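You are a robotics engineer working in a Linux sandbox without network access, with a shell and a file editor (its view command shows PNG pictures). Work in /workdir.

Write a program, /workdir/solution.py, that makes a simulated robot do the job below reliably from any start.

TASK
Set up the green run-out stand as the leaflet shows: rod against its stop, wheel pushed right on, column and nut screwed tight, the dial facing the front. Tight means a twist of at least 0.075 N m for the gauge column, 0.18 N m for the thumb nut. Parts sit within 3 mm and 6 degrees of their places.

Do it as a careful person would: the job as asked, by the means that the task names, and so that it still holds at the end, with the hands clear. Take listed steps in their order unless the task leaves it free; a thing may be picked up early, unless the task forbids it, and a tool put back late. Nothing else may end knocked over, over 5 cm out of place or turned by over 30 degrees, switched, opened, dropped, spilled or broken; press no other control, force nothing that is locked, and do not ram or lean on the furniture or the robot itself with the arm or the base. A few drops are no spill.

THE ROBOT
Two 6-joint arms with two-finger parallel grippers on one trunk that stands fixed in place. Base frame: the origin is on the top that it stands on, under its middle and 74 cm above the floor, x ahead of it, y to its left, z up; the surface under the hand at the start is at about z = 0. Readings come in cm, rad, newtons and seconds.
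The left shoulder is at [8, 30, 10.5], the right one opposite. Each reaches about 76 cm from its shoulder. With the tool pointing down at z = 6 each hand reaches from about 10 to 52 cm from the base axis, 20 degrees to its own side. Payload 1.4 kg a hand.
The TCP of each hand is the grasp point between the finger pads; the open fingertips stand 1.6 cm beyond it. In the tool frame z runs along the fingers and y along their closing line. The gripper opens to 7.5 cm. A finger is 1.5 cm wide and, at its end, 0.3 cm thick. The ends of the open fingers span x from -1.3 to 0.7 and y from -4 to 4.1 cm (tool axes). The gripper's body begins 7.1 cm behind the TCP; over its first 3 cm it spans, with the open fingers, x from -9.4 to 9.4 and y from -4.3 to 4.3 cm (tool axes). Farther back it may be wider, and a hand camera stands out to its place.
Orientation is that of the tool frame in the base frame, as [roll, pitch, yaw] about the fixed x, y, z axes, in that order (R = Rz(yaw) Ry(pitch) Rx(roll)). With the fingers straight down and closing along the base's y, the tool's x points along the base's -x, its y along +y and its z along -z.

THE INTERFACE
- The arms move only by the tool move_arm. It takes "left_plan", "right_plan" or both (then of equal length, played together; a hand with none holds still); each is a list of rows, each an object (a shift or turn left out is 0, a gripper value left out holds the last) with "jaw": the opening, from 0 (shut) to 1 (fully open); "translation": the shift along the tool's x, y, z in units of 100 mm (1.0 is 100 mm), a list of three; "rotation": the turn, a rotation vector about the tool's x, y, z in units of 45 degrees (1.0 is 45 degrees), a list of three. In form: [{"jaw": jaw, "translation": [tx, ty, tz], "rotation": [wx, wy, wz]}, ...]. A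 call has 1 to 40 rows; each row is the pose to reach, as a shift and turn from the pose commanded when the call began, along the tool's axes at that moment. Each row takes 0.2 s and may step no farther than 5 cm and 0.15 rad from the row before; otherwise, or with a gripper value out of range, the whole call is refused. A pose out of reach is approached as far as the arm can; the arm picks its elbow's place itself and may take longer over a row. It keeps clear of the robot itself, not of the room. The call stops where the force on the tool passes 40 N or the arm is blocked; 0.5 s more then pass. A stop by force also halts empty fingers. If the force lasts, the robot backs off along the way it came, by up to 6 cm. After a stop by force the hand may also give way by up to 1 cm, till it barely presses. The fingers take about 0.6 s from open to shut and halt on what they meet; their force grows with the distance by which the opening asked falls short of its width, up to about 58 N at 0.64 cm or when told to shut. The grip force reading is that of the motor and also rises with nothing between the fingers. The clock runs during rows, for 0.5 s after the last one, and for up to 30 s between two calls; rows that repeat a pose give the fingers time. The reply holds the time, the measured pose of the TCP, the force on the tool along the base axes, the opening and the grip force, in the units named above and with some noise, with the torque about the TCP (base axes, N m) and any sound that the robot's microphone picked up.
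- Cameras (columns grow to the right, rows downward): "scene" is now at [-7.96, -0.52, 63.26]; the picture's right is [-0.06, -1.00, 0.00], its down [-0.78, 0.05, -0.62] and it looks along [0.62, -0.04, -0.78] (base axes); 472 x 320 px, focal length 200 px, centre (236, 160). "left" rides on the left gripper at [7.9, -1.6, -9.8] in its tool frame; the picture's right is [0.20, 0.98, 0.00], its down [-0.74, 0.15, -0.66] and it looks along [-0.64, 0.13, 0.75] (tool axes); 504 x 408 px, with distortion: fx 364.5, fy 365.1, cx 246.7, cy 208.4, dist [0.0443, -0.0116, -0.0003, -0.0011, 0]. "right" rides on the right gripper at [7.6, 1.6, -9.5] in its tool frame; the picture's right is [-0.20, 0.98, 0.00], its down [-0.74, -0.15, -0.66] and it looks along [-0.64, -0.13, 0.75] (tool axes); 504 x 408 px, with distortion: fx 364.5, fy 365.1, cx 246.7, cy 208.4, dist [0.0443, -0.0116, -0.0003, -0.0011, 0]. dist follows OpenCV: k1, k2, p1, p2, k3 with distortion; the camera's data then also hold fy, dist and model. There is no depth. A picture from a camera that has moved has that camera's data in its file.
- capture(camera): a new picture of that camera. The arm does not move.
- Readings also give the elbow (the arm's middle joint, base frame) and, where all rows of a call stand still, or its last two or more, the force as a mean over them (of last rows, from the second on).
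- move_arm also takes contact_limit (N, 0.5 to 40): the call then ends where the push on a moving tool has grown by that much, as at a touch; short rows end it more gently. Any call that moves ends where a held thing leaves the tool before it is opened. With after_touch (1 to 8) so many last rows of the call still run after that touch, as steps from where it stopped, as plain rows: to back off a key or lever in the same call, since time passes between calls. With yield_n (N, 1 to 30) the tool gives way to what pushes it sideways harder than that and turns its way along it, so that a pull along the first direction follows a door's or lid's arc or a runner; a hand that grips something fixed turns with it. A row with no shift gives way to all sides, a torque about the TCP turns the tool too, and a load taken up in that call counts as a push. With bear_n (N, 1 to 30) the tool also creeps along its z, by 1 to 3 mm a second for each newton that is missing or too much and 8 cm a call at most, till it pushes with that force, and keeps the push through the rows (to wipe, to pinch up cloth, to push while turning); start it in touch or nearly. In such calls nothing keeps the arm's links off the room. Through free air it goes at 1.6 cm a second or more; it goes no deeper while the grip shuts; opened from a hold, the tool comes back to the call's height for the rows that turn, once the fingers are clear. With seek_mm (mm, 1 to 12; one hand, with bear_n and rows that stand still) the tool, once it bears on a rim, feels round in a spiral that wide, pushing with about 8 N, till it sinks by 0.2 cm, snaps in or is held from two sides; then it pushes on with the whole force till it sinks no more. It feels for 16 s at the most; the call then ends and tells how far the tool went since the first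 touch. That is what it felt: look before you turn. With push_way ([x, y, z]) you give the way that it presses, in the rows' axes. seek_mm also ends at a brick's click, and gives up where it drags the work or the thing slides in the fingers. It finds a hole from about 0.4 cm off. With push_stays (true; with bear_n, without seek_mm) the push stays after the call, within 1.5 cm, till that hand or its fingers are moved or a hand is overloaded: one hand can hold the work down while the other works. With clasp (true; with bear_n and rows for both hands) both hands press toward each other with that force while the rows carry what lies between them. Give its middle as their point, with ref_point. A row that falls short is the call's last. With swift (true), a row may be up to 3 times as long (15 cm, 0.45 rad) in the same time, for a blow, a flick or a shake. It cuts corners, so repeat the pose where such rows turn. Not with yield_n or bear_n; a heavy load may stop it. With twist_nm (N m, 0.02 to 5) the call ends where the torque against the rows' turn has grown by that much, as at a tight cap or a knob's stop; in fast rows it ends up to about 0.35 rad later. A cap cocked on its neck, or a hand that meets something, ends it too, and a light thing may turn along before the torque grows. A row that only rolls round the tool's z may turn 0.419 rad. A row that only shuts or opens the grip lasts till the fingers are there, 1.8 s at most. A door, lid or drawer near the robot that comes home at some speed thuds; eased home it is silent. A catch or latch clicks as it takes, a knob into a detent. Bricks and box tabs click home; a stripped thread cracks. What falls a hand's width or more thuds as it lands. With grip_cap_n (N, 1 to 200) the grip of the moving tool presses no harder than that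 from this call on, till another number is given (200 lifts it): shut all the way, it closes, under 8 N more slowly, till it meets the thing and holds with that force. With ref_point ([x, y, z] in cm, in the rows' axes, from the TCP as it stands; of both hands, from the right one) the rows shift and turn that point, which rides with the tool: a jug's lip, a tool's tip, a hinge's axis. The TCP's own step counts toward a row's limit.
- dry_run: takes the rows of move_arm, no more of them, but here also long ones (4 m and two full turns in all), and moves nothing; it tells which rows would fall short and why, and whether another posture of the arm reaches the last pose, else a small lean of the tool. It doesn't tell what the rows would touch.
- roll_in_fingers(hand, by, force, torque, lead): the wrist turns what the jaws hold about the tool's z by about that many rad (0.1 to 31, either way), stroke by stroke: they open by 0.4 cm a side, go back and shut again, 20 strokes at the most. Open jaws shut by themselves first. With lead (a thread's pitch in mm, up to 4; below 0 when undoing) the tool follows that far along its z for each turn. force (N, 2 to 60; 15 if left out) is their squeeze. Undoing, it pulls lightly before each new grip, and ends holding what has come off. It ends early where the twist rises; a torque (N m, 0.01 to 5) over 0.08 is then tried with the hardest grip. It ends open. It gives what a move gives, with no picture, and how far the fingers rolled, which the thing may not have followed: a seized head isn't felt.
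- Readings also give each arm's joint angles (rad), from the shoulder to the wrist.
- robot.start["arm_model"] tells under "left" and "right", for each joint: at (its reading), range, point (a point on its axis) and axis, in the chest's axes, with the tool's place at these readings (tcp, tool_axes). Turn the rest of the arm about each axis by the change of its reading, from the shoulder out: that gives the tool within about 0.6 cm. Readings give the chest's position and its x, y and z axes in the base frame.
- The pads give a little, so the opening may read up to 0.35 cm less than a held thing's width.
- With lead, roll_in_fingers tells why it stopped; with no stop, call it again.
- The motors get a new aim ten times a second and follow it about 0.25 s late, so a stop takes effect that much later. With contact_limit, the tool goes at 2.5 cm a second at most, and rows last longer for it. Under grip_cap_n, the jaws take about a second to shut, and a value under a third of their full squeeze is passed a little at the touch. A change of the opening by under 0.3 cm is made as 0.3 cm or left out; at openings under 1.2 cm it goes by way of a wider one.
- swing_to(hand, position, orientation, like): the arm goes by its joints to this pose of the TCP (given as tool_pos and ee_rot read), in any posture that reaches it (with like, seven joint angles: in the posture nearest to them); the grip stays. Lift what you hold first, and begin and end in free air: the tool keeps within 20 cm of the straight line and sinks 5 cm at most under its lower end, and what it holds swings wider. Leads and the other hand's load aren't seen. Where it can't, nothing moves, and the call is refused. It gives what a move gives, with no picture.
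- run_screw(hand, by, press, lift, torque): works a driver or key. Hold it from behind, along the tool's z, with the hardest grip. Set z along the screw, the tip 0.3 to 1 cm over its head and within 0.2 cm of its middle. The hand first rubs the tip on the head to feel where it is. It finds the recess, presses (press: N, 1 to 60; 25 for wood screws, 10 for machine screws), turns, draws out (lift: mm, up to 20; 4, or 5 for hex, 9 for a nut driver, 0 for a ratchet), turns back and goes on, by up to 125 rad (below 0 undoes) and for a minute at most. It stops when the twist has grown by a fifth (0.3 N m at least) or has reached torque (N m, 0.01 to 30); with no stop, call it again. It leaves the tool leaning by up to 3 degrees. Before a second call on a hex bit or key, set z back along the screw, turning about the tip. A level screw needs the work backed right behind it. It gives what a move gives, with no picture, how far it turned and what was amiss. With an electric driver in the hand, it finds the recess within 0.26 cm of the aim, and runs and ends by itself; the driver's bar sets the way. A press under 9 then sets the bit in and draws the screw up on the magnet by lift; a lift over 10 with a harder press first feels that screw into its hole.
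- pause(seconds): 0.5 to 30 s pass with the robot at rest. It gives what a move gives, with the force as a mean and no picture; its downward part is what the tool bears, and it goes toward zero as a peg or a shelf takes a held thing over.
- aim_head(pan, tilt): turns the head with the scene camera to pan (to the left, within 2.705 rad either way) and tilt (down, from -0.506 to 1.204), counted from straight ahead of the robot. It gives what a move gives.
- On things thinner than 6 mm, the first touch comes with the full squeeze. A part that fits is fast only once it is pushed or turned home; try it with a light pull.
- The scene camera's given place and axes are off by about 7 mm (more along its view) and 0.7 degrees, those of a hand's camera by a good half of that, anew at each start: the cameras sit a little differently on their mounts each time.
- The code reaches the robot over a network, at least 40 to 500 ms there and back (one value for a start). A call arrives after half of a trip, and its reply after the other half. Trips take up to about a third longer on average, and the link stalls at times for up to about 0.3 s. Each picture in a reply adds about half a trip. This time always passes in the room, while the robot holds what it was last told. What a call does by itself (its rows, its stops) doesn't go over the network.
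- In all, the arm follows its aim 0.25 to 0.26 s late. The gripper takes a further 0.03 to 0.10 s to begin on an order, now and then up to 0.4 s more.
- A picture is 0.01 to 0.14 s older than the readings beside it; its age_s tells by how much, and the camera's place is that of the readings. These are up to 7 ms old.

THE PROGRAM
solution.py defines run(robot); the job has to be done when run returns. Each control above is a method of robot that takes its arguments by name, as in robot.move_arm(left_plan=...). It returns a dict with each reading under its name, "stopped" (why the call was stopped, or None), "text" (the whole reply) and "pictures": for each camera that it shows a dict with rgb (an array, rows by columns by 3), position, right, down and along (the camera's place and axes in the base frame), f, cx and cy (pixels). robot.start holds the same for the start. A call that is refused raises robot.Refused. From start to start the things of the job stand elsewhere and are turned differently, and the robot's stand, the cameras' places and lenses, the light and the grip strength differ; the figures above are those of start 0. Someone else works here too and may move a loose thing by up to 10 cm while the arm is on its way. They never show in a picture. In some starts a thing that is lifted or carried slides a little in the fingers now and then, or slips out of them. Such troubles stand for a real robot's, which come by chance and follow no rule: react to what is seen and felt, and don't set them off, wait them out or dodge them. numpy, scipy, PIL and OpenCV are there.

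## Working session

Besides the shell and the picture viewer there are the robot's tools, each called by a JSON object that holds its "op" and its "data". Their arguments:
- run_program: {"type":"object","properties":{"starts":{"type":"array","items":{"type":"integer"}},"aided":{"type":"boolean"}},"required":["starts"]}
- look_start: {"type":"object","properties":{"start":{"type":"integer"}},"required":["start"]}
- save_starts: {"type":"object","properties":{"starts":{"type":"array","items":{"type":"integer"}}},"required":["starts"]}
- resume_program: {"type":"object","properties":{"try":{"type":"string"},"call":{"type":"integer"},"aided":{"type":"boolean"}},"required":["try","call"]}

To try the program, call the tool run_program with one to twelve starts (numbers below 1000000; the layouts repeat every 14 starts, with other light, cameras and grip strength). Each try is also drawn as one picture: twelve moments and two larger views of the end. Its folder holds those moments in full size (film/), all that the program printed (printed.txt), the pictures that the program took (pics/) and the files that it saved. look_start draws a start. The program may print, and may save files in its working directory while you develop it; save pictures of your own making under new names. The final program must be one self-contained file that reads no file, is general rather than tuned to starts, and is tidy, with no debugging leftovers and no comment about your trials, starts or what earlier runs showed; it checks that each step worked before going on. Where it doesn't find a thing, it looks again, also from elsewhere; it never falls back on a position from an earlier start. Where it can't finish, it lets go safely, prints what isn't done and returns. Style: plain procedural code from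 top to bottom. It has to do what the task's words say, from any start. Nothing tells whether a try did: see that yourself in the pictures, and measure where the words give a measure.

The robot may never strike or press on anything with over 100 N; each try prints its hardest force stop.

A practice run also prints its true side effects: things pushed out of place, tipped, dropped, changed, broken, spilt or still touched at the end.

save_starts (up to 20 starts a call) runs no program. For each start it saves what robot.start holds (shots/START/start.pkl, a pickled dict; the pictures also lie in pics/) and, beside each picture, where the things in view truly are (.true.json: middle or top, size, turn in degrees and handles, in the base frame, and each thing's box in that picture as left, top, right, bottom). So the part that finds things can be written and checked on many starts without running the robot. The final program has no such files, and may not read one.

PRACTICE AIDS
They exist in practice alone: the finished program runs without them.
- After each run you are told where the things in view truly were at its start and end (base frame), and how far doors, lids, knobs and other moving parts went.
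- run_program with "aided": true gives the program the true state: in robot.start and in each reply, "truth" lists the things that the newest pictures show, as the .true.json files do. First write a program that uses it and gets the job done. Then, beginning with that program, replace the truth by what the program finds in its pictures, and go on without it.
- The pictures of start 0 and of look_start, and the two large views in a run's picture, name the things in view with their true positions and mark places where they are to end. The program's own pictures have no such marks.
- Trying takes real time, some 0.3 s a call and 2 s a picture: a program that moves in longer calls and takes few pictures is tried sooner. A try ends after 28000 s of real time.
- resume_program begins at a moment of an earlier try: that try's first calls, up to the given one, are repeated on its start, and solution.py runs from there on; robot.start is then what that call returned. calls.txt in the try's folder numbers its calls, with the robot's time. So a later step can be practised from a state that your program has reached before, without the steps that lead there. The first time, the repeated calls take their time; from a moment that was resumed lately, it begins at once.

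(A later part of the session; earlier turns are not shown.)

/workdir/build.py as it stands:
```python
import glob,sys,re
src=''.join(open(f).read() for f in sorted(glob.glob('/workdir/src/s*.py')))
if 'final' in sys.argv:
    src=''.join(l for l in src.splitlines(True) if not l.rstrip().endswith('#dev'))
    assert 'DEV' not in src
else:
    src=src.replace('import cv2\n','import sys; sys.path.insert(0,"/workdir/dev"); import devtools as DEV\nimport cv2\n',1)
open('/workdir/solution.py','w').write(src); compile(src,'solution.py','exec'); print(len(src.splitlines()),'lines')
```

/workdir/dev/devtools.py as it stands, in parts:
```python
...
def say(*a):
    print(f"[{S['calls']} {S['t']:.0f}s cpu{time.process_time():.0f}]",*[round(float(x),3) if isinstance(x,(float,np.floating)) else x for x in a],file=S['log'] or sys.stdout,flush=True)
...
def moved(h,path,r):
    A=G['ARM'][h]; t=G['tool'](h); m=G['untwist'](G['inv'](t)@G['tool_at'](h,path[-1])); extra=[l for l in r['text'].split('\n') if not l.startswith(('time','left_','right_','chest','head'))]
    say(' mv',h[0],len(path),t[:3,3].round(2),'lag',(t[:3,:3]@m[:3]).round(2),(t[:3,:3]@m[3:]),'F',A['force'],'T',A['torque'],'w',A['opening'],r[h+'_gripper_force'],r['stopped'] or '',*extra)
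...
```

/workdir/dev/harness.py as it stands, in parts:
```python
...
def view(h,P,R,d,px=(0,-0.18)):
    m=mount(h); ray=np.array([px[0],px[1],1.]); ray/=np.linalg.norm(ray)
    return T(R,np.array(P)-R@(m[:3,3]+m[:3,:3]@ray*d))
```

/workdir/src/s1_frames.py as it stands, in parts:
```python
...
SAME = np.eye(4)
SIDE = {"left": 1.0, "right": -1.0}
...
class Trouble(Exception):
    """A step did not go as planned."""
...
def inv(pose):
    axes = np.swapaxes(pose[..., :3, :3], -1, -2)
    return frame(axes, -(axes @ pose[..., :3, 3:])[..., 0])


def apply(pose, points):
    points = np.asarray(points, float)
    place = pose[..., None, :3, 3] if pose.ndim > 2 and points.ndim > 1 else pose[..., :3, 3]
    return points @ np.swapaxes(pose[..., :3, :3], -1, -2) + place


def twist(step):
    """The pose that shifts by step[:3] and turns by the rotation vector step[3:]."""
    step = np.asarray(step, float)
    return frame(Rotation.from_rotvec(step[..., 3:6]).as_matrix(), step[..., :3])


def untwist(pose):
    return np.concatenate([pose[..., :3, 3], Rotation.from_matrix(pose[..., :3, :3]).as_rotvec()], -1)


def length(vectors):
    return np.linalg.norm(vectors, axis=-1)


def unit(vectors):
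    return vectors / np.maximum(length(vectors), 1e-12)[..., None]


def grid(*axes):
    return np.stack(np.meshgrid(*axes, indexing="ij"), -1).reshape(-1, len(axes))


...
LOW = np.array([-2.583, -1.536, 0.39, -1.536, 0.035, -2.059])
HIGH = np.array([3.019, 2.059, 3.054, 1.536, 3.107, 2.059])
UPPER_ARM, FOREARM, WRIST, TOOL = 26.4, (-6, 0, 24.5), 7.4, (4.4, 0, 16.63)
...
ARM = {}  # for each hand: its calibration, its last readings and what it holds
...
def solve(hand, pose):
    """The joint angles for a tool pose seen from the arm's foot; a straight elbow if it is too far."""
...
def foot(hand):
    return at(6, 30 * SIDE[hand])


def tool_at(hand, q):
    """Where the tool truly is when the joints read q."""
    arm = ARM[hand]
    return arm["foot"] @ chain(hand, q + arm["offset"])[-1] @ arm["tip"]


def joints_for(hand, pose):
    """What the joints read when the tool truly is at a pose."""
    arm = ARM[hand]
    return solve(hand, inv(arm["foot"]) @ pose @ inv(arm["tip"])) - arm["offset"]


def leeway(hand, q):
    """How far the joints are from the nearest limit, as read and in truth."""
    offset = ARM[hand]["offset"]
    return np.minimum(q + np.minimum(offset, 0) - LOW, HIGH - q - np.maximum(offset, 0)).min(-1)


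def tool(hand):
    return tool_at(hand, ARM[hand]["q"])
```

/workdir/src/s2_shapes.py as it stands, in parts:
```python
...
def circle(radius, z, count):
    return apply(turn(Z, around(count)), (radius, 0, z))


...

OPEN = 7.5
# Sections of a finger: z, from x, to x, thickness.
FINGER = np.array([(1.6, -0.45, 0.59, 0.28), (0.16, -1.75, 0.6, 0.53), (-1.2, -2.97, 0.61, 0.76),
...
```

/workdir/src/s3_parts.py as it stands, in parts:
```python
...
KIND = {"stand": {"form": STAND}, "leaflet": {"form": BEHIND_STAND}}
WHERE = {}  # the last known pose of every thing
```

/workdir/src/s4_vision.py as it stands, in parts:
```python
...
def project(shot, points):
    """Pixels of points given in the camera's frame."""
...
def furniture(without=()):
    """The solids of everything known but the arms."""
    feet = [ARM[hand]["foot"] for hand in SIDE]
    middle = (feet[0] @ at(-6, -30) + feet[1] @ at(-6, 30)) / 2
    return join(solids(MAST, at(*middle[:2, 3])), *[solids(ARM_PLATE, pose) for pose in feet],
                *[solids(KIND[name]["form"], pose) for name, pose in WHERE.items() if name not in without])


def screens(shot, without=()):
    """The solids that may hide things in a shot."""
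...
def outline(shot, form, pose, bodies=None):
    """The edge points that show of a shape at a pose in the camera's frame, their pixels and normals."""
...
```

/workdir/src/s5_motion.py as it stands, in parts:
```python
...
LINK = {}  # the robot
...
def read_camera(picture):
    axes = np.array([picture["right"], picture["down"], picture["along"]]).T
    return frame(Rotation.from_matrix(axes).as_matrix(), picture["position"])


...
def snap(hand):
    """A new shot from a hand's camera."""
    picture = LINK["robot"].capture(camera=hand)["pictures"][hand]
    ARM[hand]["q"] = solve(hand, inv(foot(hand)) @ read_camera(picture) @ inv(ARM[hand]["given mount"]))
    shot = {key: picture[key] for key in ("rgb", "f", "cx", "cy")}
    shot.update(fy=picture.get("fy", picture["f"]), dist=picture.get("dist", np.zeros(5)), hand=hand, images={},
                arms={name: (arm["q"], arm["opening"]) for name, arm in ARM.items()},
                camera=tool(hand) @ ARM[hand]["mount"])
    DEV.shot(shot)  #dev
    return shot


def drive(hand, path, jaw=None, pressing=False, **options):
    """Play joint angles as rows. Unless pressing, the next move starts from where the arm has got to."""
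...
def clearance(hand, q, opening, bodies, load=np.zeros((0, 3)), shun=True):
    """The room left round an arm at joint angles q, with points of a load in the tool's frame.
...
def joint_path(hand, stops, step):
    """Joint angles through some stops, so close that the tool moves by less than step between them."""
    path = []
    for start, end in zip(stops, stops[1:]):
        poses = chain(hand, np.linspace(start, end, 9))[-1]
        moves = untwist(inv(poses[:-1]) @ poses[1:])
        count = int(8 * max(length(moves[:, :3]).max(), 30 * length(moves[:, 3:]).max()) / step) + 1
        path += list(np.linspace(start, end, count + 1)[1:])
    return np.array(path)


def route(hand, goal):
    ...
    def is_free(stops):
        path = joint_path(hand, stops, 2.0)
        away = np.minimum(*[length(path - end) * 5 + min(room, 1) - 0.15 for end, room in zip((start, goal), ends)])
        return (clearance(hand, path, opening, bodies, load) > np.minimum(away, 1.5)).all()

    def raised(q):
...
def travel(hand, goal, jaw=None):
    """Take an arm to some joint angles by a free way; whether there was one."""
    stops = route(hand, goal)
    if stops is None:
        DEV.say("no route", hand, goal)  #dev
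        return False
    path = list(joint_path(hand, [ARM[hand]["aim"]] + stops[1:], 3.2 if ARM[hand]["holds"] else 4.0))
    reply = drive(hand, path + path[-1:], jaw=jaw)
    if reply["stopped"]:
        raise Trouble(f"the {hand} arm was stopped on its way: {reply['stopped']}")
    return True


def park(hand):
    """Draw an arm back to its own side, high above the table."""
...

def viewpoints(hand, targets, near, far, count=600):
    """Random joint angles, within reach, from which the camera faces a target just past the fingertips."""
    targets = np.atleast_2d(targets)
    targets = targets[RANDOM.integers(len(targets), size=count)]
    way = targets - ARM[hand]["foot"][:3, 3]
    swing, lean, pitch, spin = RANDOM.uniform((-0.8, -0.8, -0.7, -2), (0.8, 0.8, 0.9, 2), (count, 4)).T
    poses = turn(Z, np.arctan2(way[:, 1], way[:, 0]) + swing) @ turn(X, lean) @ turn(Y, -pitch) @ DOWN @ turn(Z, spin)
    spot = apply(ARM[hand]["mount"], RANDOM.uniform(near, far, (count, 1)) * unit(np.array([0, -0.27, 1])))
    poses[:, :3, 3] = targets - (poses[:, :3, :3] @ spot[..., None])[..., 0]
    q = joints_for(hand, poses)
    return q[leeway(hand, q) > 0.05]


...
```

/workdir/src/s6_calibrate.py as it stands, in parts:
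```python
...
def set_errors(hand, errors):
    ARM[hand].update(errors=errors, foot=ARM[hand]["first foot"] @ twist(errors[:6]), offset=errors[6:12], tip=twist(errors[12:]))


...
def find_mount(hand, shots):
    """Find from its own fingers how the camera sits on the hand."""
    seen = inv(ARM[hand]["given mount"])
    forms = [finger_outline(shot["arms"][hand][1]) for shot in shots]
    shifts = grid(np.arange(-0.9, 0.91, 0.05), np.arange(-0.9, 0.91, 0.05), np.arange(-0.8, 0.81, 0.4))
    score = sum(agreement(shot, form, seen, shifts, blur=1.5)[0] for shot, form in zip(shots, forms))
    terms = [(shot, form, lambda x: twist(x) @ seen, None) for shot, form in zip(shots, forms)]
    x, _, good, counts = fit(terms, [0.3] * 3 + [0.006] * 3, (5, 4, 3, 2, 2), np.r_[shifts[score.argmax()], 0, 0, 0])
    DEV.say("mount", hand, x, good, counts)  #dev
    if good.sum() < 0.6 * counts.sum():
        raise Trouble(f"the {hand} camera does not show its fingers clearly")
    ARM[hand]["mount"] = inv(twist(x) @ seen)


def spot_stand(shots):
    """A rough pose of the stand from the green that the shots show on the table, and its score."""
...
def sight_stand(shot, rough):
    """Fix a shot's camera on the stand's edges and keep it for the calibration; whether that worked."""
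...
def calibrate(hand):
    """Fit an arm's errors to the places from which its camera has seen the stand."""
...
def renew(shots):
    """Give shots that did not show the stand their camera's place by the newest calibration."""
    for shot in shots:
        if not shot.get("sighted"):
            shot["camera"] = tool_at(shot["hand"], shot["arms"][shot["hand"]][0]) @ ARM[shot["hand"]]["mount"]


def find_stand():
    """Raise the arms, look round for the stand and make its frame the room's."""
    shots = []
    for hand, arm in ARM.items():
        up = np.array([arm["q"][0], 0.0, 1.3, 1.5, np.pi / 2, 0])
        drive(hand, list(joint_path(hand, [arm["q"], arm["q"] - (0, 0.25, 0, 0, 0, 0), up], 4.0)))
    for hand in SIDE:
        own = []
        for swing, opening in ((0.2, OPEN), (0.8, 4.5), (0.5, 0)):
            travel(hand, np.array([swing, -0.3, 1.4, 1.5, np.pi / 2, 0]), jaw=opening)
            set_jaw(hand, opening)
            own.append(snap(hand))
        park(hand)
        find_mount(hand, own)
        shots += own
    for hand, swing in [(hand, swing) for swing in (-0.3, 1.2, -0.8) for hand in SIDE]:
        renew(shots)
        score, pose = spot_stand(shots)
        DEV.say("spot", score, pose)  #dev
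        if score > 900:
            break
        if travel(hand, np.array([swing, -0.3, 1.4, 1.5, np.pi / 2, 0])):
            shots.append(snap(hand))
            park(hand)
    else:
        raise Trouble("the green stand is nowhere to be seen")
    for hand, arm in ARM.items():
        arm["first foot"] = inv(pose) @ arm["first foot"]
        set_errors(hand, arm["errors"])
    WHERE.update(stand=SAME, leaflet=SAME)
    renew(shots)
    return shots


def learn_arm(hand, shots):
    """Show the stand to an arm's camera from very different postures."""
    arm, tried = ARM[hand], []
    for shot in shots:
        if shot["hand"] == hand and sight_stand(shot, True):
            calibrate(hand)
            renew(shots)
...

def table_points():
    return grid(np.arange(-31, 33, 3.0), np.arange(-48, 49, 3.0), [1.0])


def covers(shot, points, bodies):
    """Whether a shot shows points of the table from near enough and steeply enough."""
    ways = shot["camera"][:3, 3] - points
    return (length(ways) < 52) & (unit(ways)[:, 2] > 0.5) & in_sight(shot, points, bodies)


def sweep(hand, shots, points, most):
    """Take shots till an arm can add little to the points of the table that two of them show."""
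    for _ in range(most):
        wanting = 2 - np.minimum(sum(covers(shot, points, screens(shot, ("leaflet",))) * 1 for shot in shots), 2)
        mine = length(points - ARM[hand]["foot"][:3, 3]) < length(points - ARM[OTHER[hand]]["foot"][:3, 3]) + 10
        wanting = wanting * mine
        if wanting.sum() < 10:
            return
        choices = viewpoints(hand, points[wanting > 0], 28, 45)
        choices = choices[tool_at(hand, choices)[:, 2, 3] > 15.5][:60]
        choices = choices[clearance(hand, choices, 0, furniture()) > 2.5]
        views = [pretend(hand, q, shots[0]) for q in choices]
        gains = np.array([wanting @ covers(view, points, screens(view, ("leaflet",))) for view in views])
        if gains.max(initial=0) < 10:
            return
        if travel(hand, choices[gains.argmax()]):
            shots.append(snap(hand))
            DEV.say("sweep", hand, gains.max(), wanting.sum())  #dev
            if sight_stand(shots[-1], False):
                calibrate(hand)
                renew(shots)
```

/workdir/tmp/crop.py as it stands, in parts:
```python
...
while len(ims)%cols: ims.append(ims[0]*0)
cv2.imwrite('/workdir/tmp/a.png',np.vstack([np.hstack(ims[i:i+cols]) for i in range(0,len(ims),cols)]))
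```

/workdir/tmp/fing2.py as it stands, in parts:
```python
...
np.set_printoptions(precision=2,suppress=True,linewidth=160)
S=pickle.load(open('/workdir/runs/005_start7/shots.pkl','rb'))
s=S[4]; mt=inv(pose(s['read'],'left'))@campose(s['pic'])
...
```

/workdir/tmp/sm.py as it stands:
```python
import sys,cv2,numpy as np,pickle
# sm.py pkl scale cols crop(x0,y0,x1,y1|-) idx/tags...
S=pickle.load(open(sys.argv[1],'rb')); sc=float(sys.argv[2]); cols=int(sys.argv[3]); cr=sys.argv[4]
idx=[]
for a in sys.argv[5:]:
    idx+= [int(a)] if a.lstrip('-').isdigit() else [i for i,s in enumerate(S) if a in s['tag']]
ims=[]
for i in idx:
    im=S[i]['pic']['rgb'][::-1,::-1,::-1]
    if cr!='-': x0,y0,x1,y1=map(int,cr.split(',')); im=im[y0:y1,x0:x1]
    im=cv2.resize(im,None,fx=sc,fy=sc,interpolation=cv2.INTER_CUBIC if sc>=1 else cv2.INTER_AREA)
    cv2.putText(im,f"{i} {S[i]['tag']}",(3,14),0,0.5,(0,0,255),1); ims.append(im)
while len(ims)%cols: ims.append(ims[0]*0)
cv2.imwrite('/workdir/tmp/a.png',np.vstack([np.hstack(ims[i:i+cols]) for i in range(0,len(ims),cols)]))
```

```bash
cd /workdir; cat > tmp/sh.py <<'E'
import sys,pickle,cv2,numpy as np,glob,os
# sh.py run scale cols [-o] [-c x0,y0,x1,y1] n...   (-o: overlay known things)
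sys.path.insert(0,'/workdir'); import solution as S
a=sys.argv[1:]; run=a.pop(0); sc=float(a.pop(0)); cols=int(a.pop(0)); ov='-o' in a; a=[x for x in a if x!='-o']; cr=None
if '-c' in a: i=a.index('-c'); cr=a[i+1]; del a[i:i+2]
d=glob.glob(f'/workdir/runs/{run}*')[0]; ns=sorted(int(os.path.basename(f)[:4]) for f in glob.glob(d+'/shots/*.pkl')); L=[]
for x in a:
    if '-' in x: lo,hi=map(int,x.split('-')); L+=[n for n in ns if lo<=n<=hi]
    else: L.append(int(x))
ims=[]
for n in L:
    s,W,A=pickle.load(open(f'{d}/shots/{n:04d}.pkl','rb')); s['images']={}; S.ARM.update(A); S.WHERE.clear(); S.WHERE.update(W)
    im=cv2.resize(s['rgb'][:,:,::-1],None,fx=sc,fy=sc,interpolation=cv2.INTER_CUBIC if sc>=1 else cv2.INTER_AREA)
    if ov:
        for k,M in W.items():
            for p in S.outline(s,S.KIND[k]['form'],S.inv(s['camera'])@M,S.screens(s,(k,)))[1]: cv2.circle(im,tuple(int(x) for x in ((p+.5)*sc-.5)*8),4,(0,0,255),-1,cv2.LINE_AA,3)
    im=im[::-1,::-1].copy()
    if cr and cr[0].isdigit(): x0,y0,x1,y1=(int(int(v)*sc) for v in cr.split(',')); im=im[y0:y1,x0:x1].copy()
    elif cr:
        k,half=cr.split(','); half=int(int(half)*sc); u,v=S.project(s,S.apply(S.inv(s['camera'])@W[k],S.KIND[k]['middle'])); im=cv2.getRectSubPix(im,(2*half,2*half),(round((503-u)*sc)+.5,round((407-v)*sc)+.5))
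    cv2.putText(im,f"{n}{s['hand'][0]}",(3,14),0,0.5,(0,0,255),1); ims.append(im)
while len(ims)%cols: ims.append(ims[0]*0)
cv2.imwrite('/workdir/tmp/a.png',np.vstack([np.hstack(ims[i:i+cols]) for i in range(0,len(ims),cols)])); print(L)
E
python tmp/sh.py 007_start0 0.6 5 1-55
```

```text
[5, 8, 11, 15, 18, 21, 24, 27, 30, 33, 36, 38, 40, 42, 44, 46, 48, 50, 52, 54]
```

View /workdir/tmp/a.png

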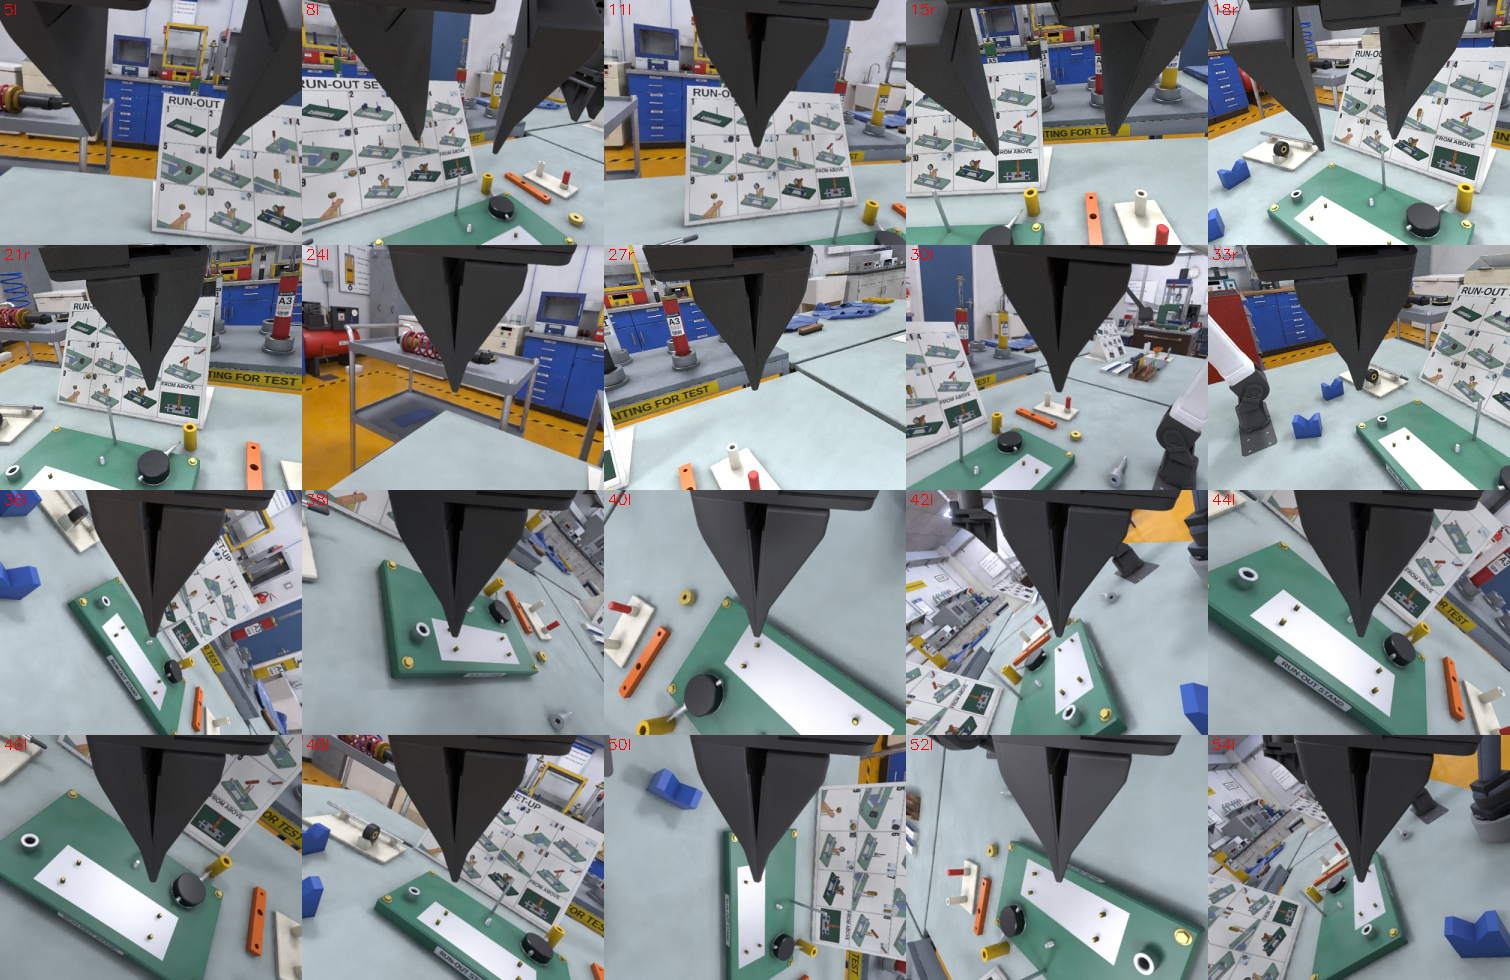

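```bash
cd /workdir; python - <<'E'
import re
def sub(f,a,b):
    s=open(f).read(); assert a in s,(f,a); open(f,'w').write(s.replace(a,b))
sub('src/s5_motion.py','''def viewpoints(hand, targets, near, far, count=600):
    """Random joint angles, within reach, from which the camera faces a target just past the fingertips."""
    targets = np.atleast_2d(targets)
''','''def viewpoints(hand, targets, near, far, steep, lowest, opening=NARROW, most=60):
    """Random joint angles, in reach and clear of things, from which the camera faces one of some targets.

    The target shows just past the fingertips, under a slope whose sine is at least steep.
    """
    count, targets = 6000, np.atleast_2d(targets)
''')
sub('src/s5_motion.py','''    q = joints_for(hand, poses)
    return q[leeway(hand, q) > 0.05]
''','''    slope = unit((poses @ ARM[hand]["mount"])[:, :3, 3] - targets)[:, 2]
    q = joints_for(hand, poses[(slope > steep) & (poses[:, 2, 3] > lowest)])
    q = q[leeway(hand, q) > 0.05][:2 * most]
    return q[clearance(hand, q, opening, furniture()) > 2][:most] if len(q) else q
''')
sub('src/s2_shapes.py','OPEN = 7.5\n','OPEN, NARROW = 7.5, 0.6\n')
s=open('src/s6_calibrate.py').read()
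a=s.index('def find_stand'); b=s.index('def table_points')
s=s[:a]+'''def find_stand():
    """Raise the arms, look round for the stand and make its frame the room's."""
    WHERE["leaflet"] = SAME
    for hand, arm in ARM.items():
        up = np.array([arm["q"][0], 0.0, 1.3, 1.5, np.pi / 2, 0])
        drive(hand, list(joint_path(hand, [arm["q"], arm["q"] - (0, 0.25, 0, 0, 0, 0), up], 4.0)))
        park(hand)
    shots = []
    for attempt in range(3):
        for hand, side in SIDE.items():
            own = []
            for y, opening in ((24, OPEN), (10, 4.5), (-2, NARROW)):
                choices = viewpoints(hand, (2 - 6 * attempt, side * y, 2), 32, 45, 0.68, 17, OPEN)
                for q in sorted(choices, key=lambda q: length(q - ARM[hand]["q"]))[:3]:
                    if travel(hand, q, jaw=opening):
                        own.append(snap(hand))
                        break
            park(hand)
            if not ARM[hand].get("mounted"):
                find_mount(hand, own)
            shots += own
        renew(shots)
        score, pose = spot_stand(shots)
        DEV.say("spot", score, untwist(pose))  #dev
        if score > 900 and all(arm.get("mounted") for arm in ARM.values()):
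            break
    else:
        raise Trouble("the green stand is nowhere to be seen")
    for hand, arm in ARM.items():
        arm["first foot"] = inv(pose) @ arm["first foot"]
        set_errors(hand, arm["errors"])
    WHERE["stand"] = SAME
    renew(shots)
    return shots


def learn_arm(hand, shots):
    """Show the stand to an arm's camera from very different postures."""
    arm, tried = ARM[hand], []
    for attempt in range(24):
        if len(arm["views"]) >= 11:
            break
        choices = viewpoints(hand, [(3, -5, 2), (3, 0, 2), (3, 5, 2)], 22, 50, 0.62, 15.5)
        if not len(choices):
            break
        known = np.array([view[0] for view in arm["views"]] + tried + [arm["q"]])
        novelty = length((choices[:, None] - known) * (2, 2, 2, 2, 1.5, 0.6)).min(1)
        tried.append(choices[(novelty - 0.12 * length(choices - arm["q"])).argmax()])
        if travel(hand, tried[-1], jaw=NARROW):
            shots.append(snap(hand))
            if (len(arm["views"]) > 2 and sight_stand(shots[-1], False)) or sight_stand(shots[-1], True):
                calibrate(hand)
                renew(shots)
    for shot in shots:
        if shot["hand"] == hand and not shot.get("sighted"):
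            sight_stand(shot, False)
    if len(arm["views"]) < 6:
        raise Trouble(f"the {hand} camera cannot make out the stand")
    calibrate(hand)
    renew(shots)


'''+s[b:]
open('src/s6_calibrate.py','w').write(s)
sub('src/s6_calibrate.py','''        choices = viewpoints(hand, points[wanting > 0], 28, 45)
        choices = choices[tool_at(hand, choices)[:, 2, 3] > 15.5][:60]
        choices = choices[clearance(hand, choices, 0, furniture()) > 2.5]
''','''        choices = viewpoints(hand, points[wanting > 0], 28, 48, 0.6, 15.5)
''')
sub('src/s6_calibrate.py','np.arange(-0.8, 0.81, 0.4))','np.arange(-1.5, 1.6, 0.3))')
sub('src/s6_calibrate.py','grid(np.arange(-0.9, 0.91, 0.05), np.arange(-0.9, 0.91, 0.05),','grid(np.arange(-1.2, 1.21, 0.06), np.arange(-1.2, 1.21, 0.06),')
sub('src/s6_calibrate.py','''    if good.sum() < 0.6 * counts.sum():
        raise Trouble(f"the {hand} camera does not show its fingers clearly")
    ARM[hand]["mount"] = inv(twist(x) @ seen)
''','''    if good.sum() > max(0.7 * counts.sum(), 60):
        ARM[hand].update(mount=inv(twist(x) @ seen), mounted=True)
''')
sub('src/s6_calibrate.py','[0.3] * 3 + [0.006] * 3','[0.3, 0.3, 0.5] + [0.006] * 3')
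sub('src/s6_calibrate.py','(length(ways) < 52) & (unit(ways)[:, 2] > 0.5)','(length(ways) < 55) & (unit(ways)[:, 2] > 0.45)')
sub('dev/devtools.py',"('time','left_','right_','chest','head')","('time','left_','right_','chest','head','left joints','right joints')")
E
python build.py
```

```text
940 lines
```

{"op": "run_program", "data": {"starts": [0,4,12], "aided": true}}

```text
start 0: the program ran to its end; ended at 217 s after 98 calls; force stops 0; side effects: none; picture: runs/008_start0/film.png
truly, at the start (base frame, cm): dowelled vee block middle [16.1, 18.8, 2.3], turned 64.0 degrees; dowelled vee block middle [27.0, 30.6, 2.3], turned 95.0 degrees; end stop middle [38.2, -38.0, 3.7], turned -84.0 degrees; test rod middle [44.4, 32.6, 3.2], turned -79.0 degrees; turning wheel middle [38.5, 27.4, 4.2], turned -79.0 degrees; height sleeve middle [47.4, -17.2, 2.5], turned -88.0 degrees; gauge arm middle [43.7, -28.8, 0.7], turned -90.0 degrees; dial gauge middle [40.0, -13.8, 3.2], turned -112.0 degrees; gauge column middle [16.2, -24.1, 0.9], turned -147.0 degrees; thumb nut middle [29.5, -28.2, 0.8], turned 48.0 degrees; cradle board middle [40.9, 31.9, 1.6], turned -79.0 degrees; gauge board middle [42.2, -37.6, 2.8], turned -84.0 degrees; leaflet middle [62.4, 2.1, 13.3], turned -90.0 degrees
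truly, at the end (base frame, cm): dowelled vee block middle [16.1, 18.8, 2.3], turned 64.0 degrees; dowelled vee block middle [27.0, 30.6, 2.3], turned 95.0 degrees; end stop middle [38.2, -38.0, 3.7], turned -84.0 degrees; test rod middle [44.4, 32.6, 3.2], turned -79.0 degrees; turning wheel middle [38.5, 27.4, 4.2], turned -79.0 degrees; height sleeve middle [47.4, -17.2, 2.5], turned -88.0 degrees; gauge arm middle [43.7, -28.8, 0.7], turned -90.0 degrees; dial gauge middle [40.0, -13.8, 3.2], turned -112.0 degrees; gauge column middle [16.2, -24.1, 0.9], turned -147.0 degrees; thumb nut middle [29.5, -28.2, 0.8], turned 48.0 degrees; gauge board middle [42.2, -37.6, 2.8], turned -84.0 degrees; cradle board middle [40.9, 31.9, 1.6], turned -79.0 degrees

start 4: the program ran to its end; ended at 185 s after 91 calls; force stops 0; side effects: none; picture: runs/008_start4/film.png
truly, at the start (base frame, cm): test rod middle [47.4, 11.9, 3.2], turned -101.0 degrees; leaflet middle [56.4, -28.6, 13.3], turned -88.0 degrees; cradle board middle [44.0, 12.5, 1.6], turned -101.0 degrees
truly, at the end (base frame, cm): dowelled vee block middle [16.7, 12.2, 2.3], turned -7.0 degrees; dowelled vee block middle [14.7, -0.8, 2.3], turned -105.0 degrees; test rod middle [47.4, 11.9, 3.2], turned -101.0 degrees; leaflet middle [56.4, -28.6, 13.3], turned -88.0 degrees; cradle board middle [44.0, 12.5, 1.6], turned -101.0 degrees; gauge board middle [43.0, -58.7, 2.8], turned -109.0 degrees

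start 12: the program ran to its end; ended at 191 s after 87 calls; force stops 0; side effects: none; picture: runs/008_start12/film.png
truly, at the start (base frame, cm): dowelled vee block middle [14.8, 57.6, 2.3], turned -127.0 degrees; dowelled vee block middle [27.6, 53.7, 2.3], turned 59.0 degrees; end stop middle [42.5, -5.3, 3.7], turned -98.0 degrees; test rod middle [42.1, 58.5, 3.2], turned -89.0 degrees; turning wheel middle [35.5, 54.4, 4.2], turned -89.0 degrees; height sleeve middle [29.1, 4.9, 2.5], turned -88.0 degrees; gauge arm middle [14.5, 16.8, 0.7], turned -152.0 degrees; dial gauge middle [11.6, -3.3, 1.0], turned -67.0 degrees; gauge column middle [20.4, -0.8, 0.9], turned -162.0 degrees; thumb nut middle [38.7, 4.1, 0.8], turned -75.0 degrees; cradle board middle [38.6, 58.4, 1.6], turned -89.0 degrees; gauge board middle [46.5, -5.8, 2.8], turned -98.0 degrees
truly, at the end (base frame, cm): dowelled vee block middle [14.8, 57.6, 2.3], turned -127.0 degrees; dowelled vee block middle [27.6, 53.7, 2.3], turned 59.0 degrees; end stop middle [42.5, -5.3, 3.7], turned -98.0 degrees; test rod middle [42.1, 58.5, 3.2], turned -89.0 degrees; turning wheel middle [35.5, 54.4, 4.2], turned -89.0 degrees; height sleeve middle [29.1, 4.9, 2.5], turned -88.0 degrees; gauge arm middle [14.5, 16.8, 0.7], turned -152.0 degrees; dial gauge middle [11.6, -3.3, 1.0], turned -67.0 degrees; gauge column middle [20.4, -0.8, 0.9], turned -162.0 degrees; thumb nut middle [38.7, 4.1, 0.8], turned -75.0 degrees; leaflet middle [57.8, 22.0, 13.3], turned -92.0 degrees; gauge board middle [46.5, -5.8, 2.8], turned -98.0 degrees; cradle board middle [38.6, 58.4, 1.6], turned -89.0 degrees
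```

```bash
cd /workdir; for n in 0 4 12; do echo == $n; f=runs/008_start$n/log.txt; grep -E 'mount|spot|no route' $f | cut -c1-150; grep -E 'stand' $f | awk '{printf "%s%s%s ", substr($6,1,1),$7,$8}'; echo; for h in left right; do grep "calibrated $h" $f | tail -1; done;  grep -E 'sweep' $f | awk '{printf "%s%s/%s ", substr($5,1,1),$6,$7}'; tail -1 $f; done
```

```text
== 0
[11 16s cpu1] mount left [ 0.017  0.138 -0.236 -0.003  0.001  0.   ] [86 84 41] [86 88 44]
[18 27s cpu2] mount right [ 0.228 -0.058  1.383 -0.005 -0.004  0.005] [88 85 43] [88 88 44]
[18 27s cpu2] spot 1307.72 [-1.5   -3.     0.     0.     0.     0.052]
T[117][491] T[422][480] T[367][410] T[344][396] F[396][462] F[385][430] F[316][361] F[395][466] F[292][311] F[397][444] F[429][478] F[121][379] T[205][374] T[110][347] F[446][496] F[136][145] F[454][531] F[438][515] F[119][377] F[0][0] F[0][0] F[150][184] F[0][0] F[0][0] F[188][203] T[117][439] T[98][373] T[124][363] T[391][446] T[80][407] T[115][389] T[118][449] T[402][431] T[444][482] F[415][451] F[244][474] T[434][458] F[457][496] F[446][502] F[239][263] F[211][518] T[462][515] F[334][355] F[109][542] T[485][548] F[255][287] F[434][495] F[414][463] F[399][441] F[303][334] F[13][17] F[0][0] F[0][0] F[0][0] F[43][46] F[114][147] F[194][252] 
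[56 118s cpu5] calibrated left 16 [3.6 2.5 1.9 1.8 2.7 2.6 2.5 3.3 1.5 5.  1.5 1.4 1.4 1.6 4.8 2.1]
[97 213s cpu9] calibrated right 17 [ 4.3  2.5  3.4  2.9 35.1  2.1  1.4  2.8 23.2 27.  22.2  4.   1.9  2.4  1.4  2.9  6.2]
l95/336 l44/268 l35/235 l24/215 l12/200 l14/188 r131/397 r66/318 r45/265 r34/237 r19/212 r11/195 r13/187 [98 217s cpu9] kept survey
== 4
[11 14s cpu1] mount left [-0.016  0.378 -0.27   0.001  0.005  0.001] [84 82 41] [87 88 44]
[18 23s cpu2] mount right [-0.055  0.281 -0.351 -0.005 -0.005  0.001] [86 86 44] [86 88 44]
[18 23s cpu2] spot 1966.125 [  1.5   -22.5     0.      0.      0.      0.052]
T[141][440] T[351][395] T[382][455] T[418][461] F[478][562] F[412][472] F[387][447] F[480][551] F[424][518] F[334][365] F[442][538] F[365][437] F[5][8] F[285][357] F[467][540] F[328][368] F[170][201] F[0][0] F[0][0] F[203][218] T[140][338] T[305][326] T[0][0] T[176][362] T[112][331] T[323][350] T[214][234] F[322][378] F[181][325] T[304][326] F[375][409] F[336][384] F[433][482] F[420][476] F[321][349] F[349][383] F[451][503] F[380][434] F[280][308] F[0][0] F[326][355] F[0][0] F[0][0] F[0][0] F[0][0] F[0][0] F[46][67] 
[51 101s cpu5] calibrated left 16 [1.5 2.  2.7 1.2 2.8 2.1 2.  2.1 2.4 1.5 2.2 3.8 2.1 6.3 5.8 1.4]
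[78 155s cpu7] calibrated right 15 [2.4 3.4 1.3 3.8 2.2 3.6 5.9 2.8 1.5 1.7 0.7 1.2 1.7 2.7 3.5]
l110/171 l56/114 l21/64 l12/47 l12/37 r174/512 r104/414 r68/327 r46/281 r25/246 r23/224 [91 185s cpu8] kept survey
== 12
[11 17s cpu1] mount left [ 0.12  -0.145  0.297  0.003  0.003 -0.004] [88 82 44] [88 88 44]
[18 26s cpu2] mount right [-0.208  0.292 -0.819  0.001 -0.001  0.003] [81 87 44] [84 88 44]
[18 26s cpu2] spot 2148.317 [-1.    26.     0.     0.     0.     0.052]
T[342][388] T[242][262] T[364][398] F[356][402] F[313][348] F[399][449] F[283][310] F[425][498] F[385][434] F[357][405] F[414][492] F[467][523] F[283][329] F[118][127] F[0][0] F[0][0] F[0][0] F[0][0] F[25][32] F[0][0] F[0][0] F[32][32] F[0][0] T[449][497] T[418][494] T[391][481] F[462][532] F[419][496] F[308][348] F[463][555] F[374][432] F[426][474] F[471][543] F[408][493] F[0][0] F[4][4] F[150][170] F[76][236] F[61][104] 
[40 74s cpu4] calibrated left 13 [3.9 1.6 1.9 3.5 1.2 1.6 2.  4.1 4.1 1.5 1.4 1.3 2.2]
[82 177s cpu7] calibrated right 12 [1.3 1.6 3.5 0.8 2.4 1.4 1.  0.5 1.6 2.6 1.4 1.8]
l221/651 l104/533 l83/446 l78/402 l53/338 l53/289 l25/249 l24/230 l14/215 r43/87 r23/53 [87 191s cpu7] kept survey
```

```bash
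cd /workdir; export OMP_NUM_THREADS=1 OPENBLAS_NUM_THREADS=1; cat > tmp/t.py <<'E'
import sys,pickle; sys.path.insert(0,'/workdir'); from solution import *
for run,h in (('008_start0','right'),('007_start0','left')):
    D=pickle.load(open(f'runs/{run}/survey.pkl','rb')); ARM.update(D['ARM']); print(run,h,ARM[h]['errors'])
    for s in D['shots']:
        if s['hand']==h and s.get('sighted'):
            q=s['arms'][h][0]; T=s['camera']@inv(ARM[h]['mount']); print(s['n'],q.round(2),'dq',joints_for(h,T)-q,'dp',(T-tool_at(h,q))[:3,3].round(2))
E
python tmp/t.py
```

```text
008_start0 right [ 2.142 -0.757 -0.255 -0.009 -0.017  0.019  0.019  0.011  0.012  0.075 -0.034 -0.036  0.126 -0.086  0.073  0.001 -0.003 -0.   ]
13 [ 0.36 -0.52  1.91  1.45  1.64 -0.24] dq [ 0.005 -0.002  0.002 -0.001 -0.004  0.007] dp [-0.07  0.14 -0.04]
15 [ 0.6  -0.37  1.73  1.48  1.52 -0.38] dq [-0.001 -0.002  0.     0.001 -0.001  0.001] dp [-0.04 -0.02  0.02]
17 [ 0.77  0.07  1.44  1.4   1.41 -0.25] dq [-0.     0.001 -0.004  0.004  0.003 -0.   ] dp [ 0.04 -0.06  0.07]
59 [ 1.58 -0.4   2.11  1.37  2.32 -0.61] dq [0.003 0.002 0.001 0.001 0.001 0.004] dp [-0.04  0.01 -0.05]
61 [-0.33 -0.12  2.06  1.42  0.64  0.84] dq [ 0.007  0.007 -0.003 -0.006 -0.003  0.002] dp [ 0.14  0.09 -0.06]
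63 [ 0.64 -0.76  2.42  0.69  1.43  1.48] dq [-0.005 -0.001  0.005 -0.005 -0.002 -0.001] dp [ 0.08 -0.03 -0.07]
65 [0.79 0.34 1.22 1.39 1.48 0.56] dq [ 0.     0.005 -0.008  0.005  0.004  0.001] dp [0.07 0.   0.02]
67 [ 0.43 -0.21  1.76  1.22  1.25 -1.97] dq [ 0.001  0.007 -0.011  0.009  0.    -0.001] dp [0.03 0.05 0.07]
69 [ 0.99 -0.62  2.3   0.77  1.77 -1.72] dq [-0.005  0.    -0.003  0.005 -0.006 -0.001] dp [-0.   -0.06  0.03]
71 [-0.55 -1.1   2.32  1.61  0.52  1.35] dq [-1.243  0.261  0.176  0.842  0.661 -1.672] dp [-1.28 -0.38 -0.93]
73 [ 0.39 -0.4   1.86  1.15  1.03  1.09] dq [-0.005 -0.006  0.007 -0.002 -0.003 -0.003] dp [-0.05 -0.1  -0.07]
75 [ 1.02 -0.18  1.69  1.15  1.65  0.44] dq [ 0.001  0.001 -0.001  0.002  0.002  0.001] dp [-0.03 -0.02 -0.01]
77 [ 1.41  0.32  1.44  1.31  2.18 -0.81] dq [ 0.003  0.007 -0.001  0.001  0.007  0.004] dp [-0.    0.07 -0.11]
79 [ 1.87 -0.96  2.44  1.2   2.55 -1.62] dq [ 0.054 -0.001  0.005  0.025  0.034  0.087] dp [-0.27 -0.12  0.14]
81 [ 1.4  -0.13  1.95  0.93  2.16 -1.35] dq [ 0.001  0.007 -0.005  0.005  0.005 -0.045] dp [0.09 0.23 0.08]
83 [ 1.23 -0.9   1.93  1.36  2.05 -1.82] dq [ 0.071 -0.016  0.002  0.009  0.022  0.039] dp [-0.54  0.26  0.08]
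97 [ 1.57 -0.85  1.94  1.36  1.36  1.83] dq [ 0.045 -0.027  0.017 -0.017  0.018  0.04 ] dp [-0.36 -0.28 -0.01]
007_start0 left [14.833 12.787  0.24  -0.006 -0.012 -0.211  0.211  0.015 -0.    -0.058  0.038  0.027 -0.009  0.111  0.261 -0.004 -0.004 -0.   ]
36 [ 1.82 -0.93  2.27  1.11  2.18  1.85] dq [-0.015 -0.034  0.018 -0.019 -0.015 -0.028] dp [0.1  0.24 0.05]
40 [ 1.37  0.25  1.49  1.24  2.1  -1.31] dq [-0.002  0.007 -0.012  0.012 -0.001 -0.   ] dp [ 0.06 -0.01  0.05]
44 [ 0.96 -0.24  2.08  0.7   1.47  1.08] dq [-0.004  0.001 -0.002  0.006 -0.    -0.003] dp [ 0.06  0.13 -0.04]
46 [0.81 0.22 1.3  1.31 1.25 1.05] dq [ 0.003  0.005 -0.01   0.008  0.006  0.001] dp [-0.02 -0.03  0.03]
48 [ 1.56 -0.19  1.76  1.39  2.14  1.76] dq [ 0.     0.001 -0.001 -0.001 -0.001 -0.   ] dp [-0.03 -0.05  0.01]
50 [ 0.41 -1.17  2.37  1.08  0.97  1.69] dq [-0.103 -0.014  0.01   0.01  -0.096 -0.044] dp [0.08 0.29 0.3 ]
52 [ 1.59 -0.44  2.44  0.7   2.42 -1.39] dq [ 0.    -0.003  0.008 -0.01  -0.001 -0.011] dp [ 0.   -0.01 -0.1 ]
54 [-0.02 -0.95  2.11  1.46  1.09 -1.87] dq [ 0.026 -0.019  0.006 -0.008  0.017  0.026] dp [-0.2  -0.08  0.05]
56 [ 0.82 -0.55  1.85  1.39  1.66 -1.34] dq [ 0.001  0.002 -0.005  0.005 -0.001  0.003] dp [-0.05  0.01  0.08]
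58 [-0.07 -0.56  2.47  0.89  0.58  0.69] dq [ 0.011 -0.001  0.011 -0.024  0.005  0.014] dp [ 0.05 -0.16 -0.25]
60 [ 0.52 -0.82  1.96  1.45  1.19  0.6 ] dq [-0.047 -0.018  0.011 -0.005 -0.039 -0.026] dp [0.02 0.09 0.1 ]
66 [ 0.47 -0.68  2.6   0.39  1.02  1.7 ] dq [-0.001  0.002  0.005 -0.007 -0.002  0.001] dp [ 0.02  0.   -0.13]
```

```bash
cd /workdir; grep -E '^\[(7[0-9]|8[0-3]|96) ' runs/008_start0/log.txt | grep mv | cut -c1-220; grep -E '^\[(35|49|53|57|59) ' runs/007_start0/log.txt | grep mv | cut -c1-150; sed -n '79,83p' runs/008_start0/calls.txt | cut -c1-200; python - <<'E'
import json
for n in (79,81,83): 
    import glob
print(sorted(glob.glob('/workdir/runs/008_start0/pics/*json'))[-14:-10])
E
```

```text
[70 160s cpu6]  mv r 39 [-11.89 -12.81  24.36] lag [ 0.07 -0.1  -0.4 ] [-0.033 -0.002 -0.014] F [ 0.6 -1.8  1.4] T [0.04 0.   0.08] w 0.6 0.0 
[72 163s cpu7]  mv r 10 [-6.47 -6.79 24.63] lag [-0.31  0.11  0.34] [0.016 0.018 0.015] F [-1.2 -1.  -1.2] T [ 0.02 -0.04  0.05] w 0.6 0.0 
[74 167s cpu7]  mv r 11 [-8.47 -3.22 19.02] lag [0.28 0.14 0.06] [ 0.006 -0.012  0.005] F [0.6 0.7 0.7] T [0.02 0.03 0.  ] w 0.6 0.0 
[76 171s cpu7]  mv r 15 [-4.48  3.31 16.68] lag [ 0.03  0.02 -0.  ] [-0.004  0.004 -0.004] F [0.4 2.  1.1] T [ 0.    0.04 -0.05] w 0.6 0.0 
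[78 176s cpu7]  mv r 16 [ -9.04 -12.41  21.01] lag [-0.18  0.03 -0.15] [-0.    -0.007  0.007] F [-2.  -1.   0.3] T [ 0.02 -0.01 -0.09] w 0.6 0.1 
[80 178s cpu7]  mv r 7 [-3.99 -0.28 17.25] lag [ 0.03 -0.28  0.23] [ 0.01   0.009 -0.021] F [ 1.2 -2.4 -0.8] T [0.   0.01 0.03] w 0.6 0.0 
[82 181s cpu7]  mv r 7 [ -6.86 -17.86  29.21] lag [ 0.09  0.48 -0.32] [-0.011  0.006  0.031] F [-2.4  1.7  3. ] T [-0.05  0.05 -0.11] w 0.6 0.0 
[96 213s cpu9]  mv r 5 [-29.98 -11.24  25.29] lag [-0.14  0.08 -0.04] [0.007 0.002 0.014] F [-3.9  0.5  2.2] T [-0.01 -0.02 -0.12] w 0.6 0.0 
[35 56s cpu3]  mv l 13 [-24.68  -2.39  20.28] lag [-0.   -0.01 -0.11] [-0.    -0.005  0.001] F [-0.1 -1.3  0.3] T [ 0.07 -0.04 -0.02] w 0.0 36.6  left
[49 86s cpu4]  mv l 13 [-17.73  16.01  24.31] lag [0.27 0.05 0.16] [-0.027 -0.012  0.012] F [0.3 1.  0.9] T [-0.01  0.04 -0.06] w 0.0 35.7  left joint
[53 97s cpu5]  mv l 11 [-10.1   30.31  21.74] lag [ 0.05 -0.12  0.15] [-0.005 -0.003 -0.009] F [ 0.1 -2.5 -1.3] T [ 0.04 -0.02  0.06] w 0.0 36.4  left
[57 106s cpu5]  mv l 24 [-8.92 19.13 15.63] lag [ 0.01  0.02 -0.13] [-0.003  0.001 -0.004] F [0.9 0.1 1. ] T [-0.01 -0.03 -0.01] w 0.0 36.2  left join
[59 109s cpu5]  mv l 7 [-18.77  20.28  23.84] lag [-0.04 -0.27  0.21] [0.008 0.005 0.005] F [ 1.2  1.7 -0.8] T [-0.02  0.   -0.09] w 0.0 36.3  left jo
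79 175.8 s capture
80 178.3 s move_arm
81 178.6 s capture
82 181.1 s move_arm
83 181.4 s capture
['/workdir/runs/008_start0/pics/094_right.json', '/workdir/runs/008_start0/pics/096_right.json', '/workdir/runs/008_start0/pics/098_right.json', '/workdir/runs/008_start0/pics/101_right.json']
```

```bash
cd /workdir; python - <<'E'
def sub(f,a,b):
    s=open(f).read(); assert a in s,(f,a); open(f,'w').write(s.replace(a,b))
sub('src/s1_frames.py','''    """How far the joints are from the nearest limit, as read and in truth."""
    offset = ARM[hand]["offset"]
    return np.minimum(q + np.minimum(offset, 0) - LOW, HIGH - q - np.maximum(offset, 0)).min(-1)
''','''    """How far the joints are from the nearest limit, as read and in truth, and the wrist from over the foot."""
    offset = ARM[hand]["offset"]
    shoulder, elbow, pitch = np.moveaxis(np.cumsum(q[..., 1:4], -1), -1, 0)
    out = 2 + UPPER_ARM * np.sin(shoulder) + FOREARM[2] * np.sin(elbow) + FOREARM[0] * np.cos(elbow) + WRIST * np.sin(pitch)
    limits = np.minimum(q + np.minimum(offset, 0) - LOW, HIGH - q - np.maximum(offset, 0)).min(-1)
    return np.minimum(limits, (out - 9) / 40)
''')
sub('src/s5_motion.py','''        return (clearance(hand, path, opening, bodies, load) > np.minimum(away, 1.5)).all()
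''','''        return (leeway(hand, path).min() > min(leeway(hand, start), 0) - 0.01
                and (clearance(hand, path, opening, bodies, load) > np.minimum(away, 1.5)).all())
''')
sub('src/s5_motion.py','''        count = int(8 * max(length(moves[:, :3]).max(), 30 * length(moves[:, 3:]).max()) / step) + 1
''','''        count = int(max(8 * length(moves[:, :3]).max(), 240 * length(moves[:, 3:]).max(), 30 * abs(end - start).max()) / step) + 1
''')
sub('src/s5_motion.py','''    reply = drive(hand, path + path[-1:], jaw=jaw)
''','''    before = ([ARM[hand]["aim"]] + path)[-2]
    reply = drive(hand, path[:-1] + [before + share * (goal - before) for share in (0.6, 0.9, 1, 1)], jaw=jaw)
''')
sub('src/s5_motion.py','''    """A new shot from a hand's camera."""
    picture = LINK["robot"].capture(camera=hand)["pictures"][hand]
    ARM[hand]["q"] = solve(hand, inv(foot(hand)) @ read_camera(picture) @ inv(ARM[hand]["given mount"]))
''','''    """A new shot from a hand's camera, taken at rest."""
    for _ in range(3):
        before = tool(hand)
        picture = LINK["robot"].capture(camera=hand)["pictures"][hand]
        ARM[hand]["q"] = solve(hand, inv(foot(hand)) @ read_camera(picture) @ inv(ARM[hand]["given mount"]))
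        drift = untwist(inv(before) @ tool(hand))
        DEV.say(" drift", drift) if length(drift[:3]) + 15 * length(drift[3:]) > 0.08 else 0  #dev
        if length(drift[:3]) + 15 * length(drift[3:]) < 0.15:
            break
''')
sub('src/s5_motion.py','''    q = q[leeway(hand, q) > 0.05][:2 * most]''','''    q = q[leeway(hand, q) > 0.06][:2 * most]''')
import pickle,cv2,numpy as np
S=pickle.load(open('runs/005_start7/shots.pkl','rb'))
for t in ('test rod','turning wheel','end stop'): print(t,[i for i,s in enumerate(S) if s['tag']==t])
E
python tmp/sm.py runs/005_start7/shots.pkl 1.2 3 - 22 24 28 30 34 36
```

```text
test rod [28, 29, 30, 31, 32, 33]
turning wheel [22, 23, 24, 25, 26, 27]
end stop [34, 35, 36, 37, 38, 39]
```

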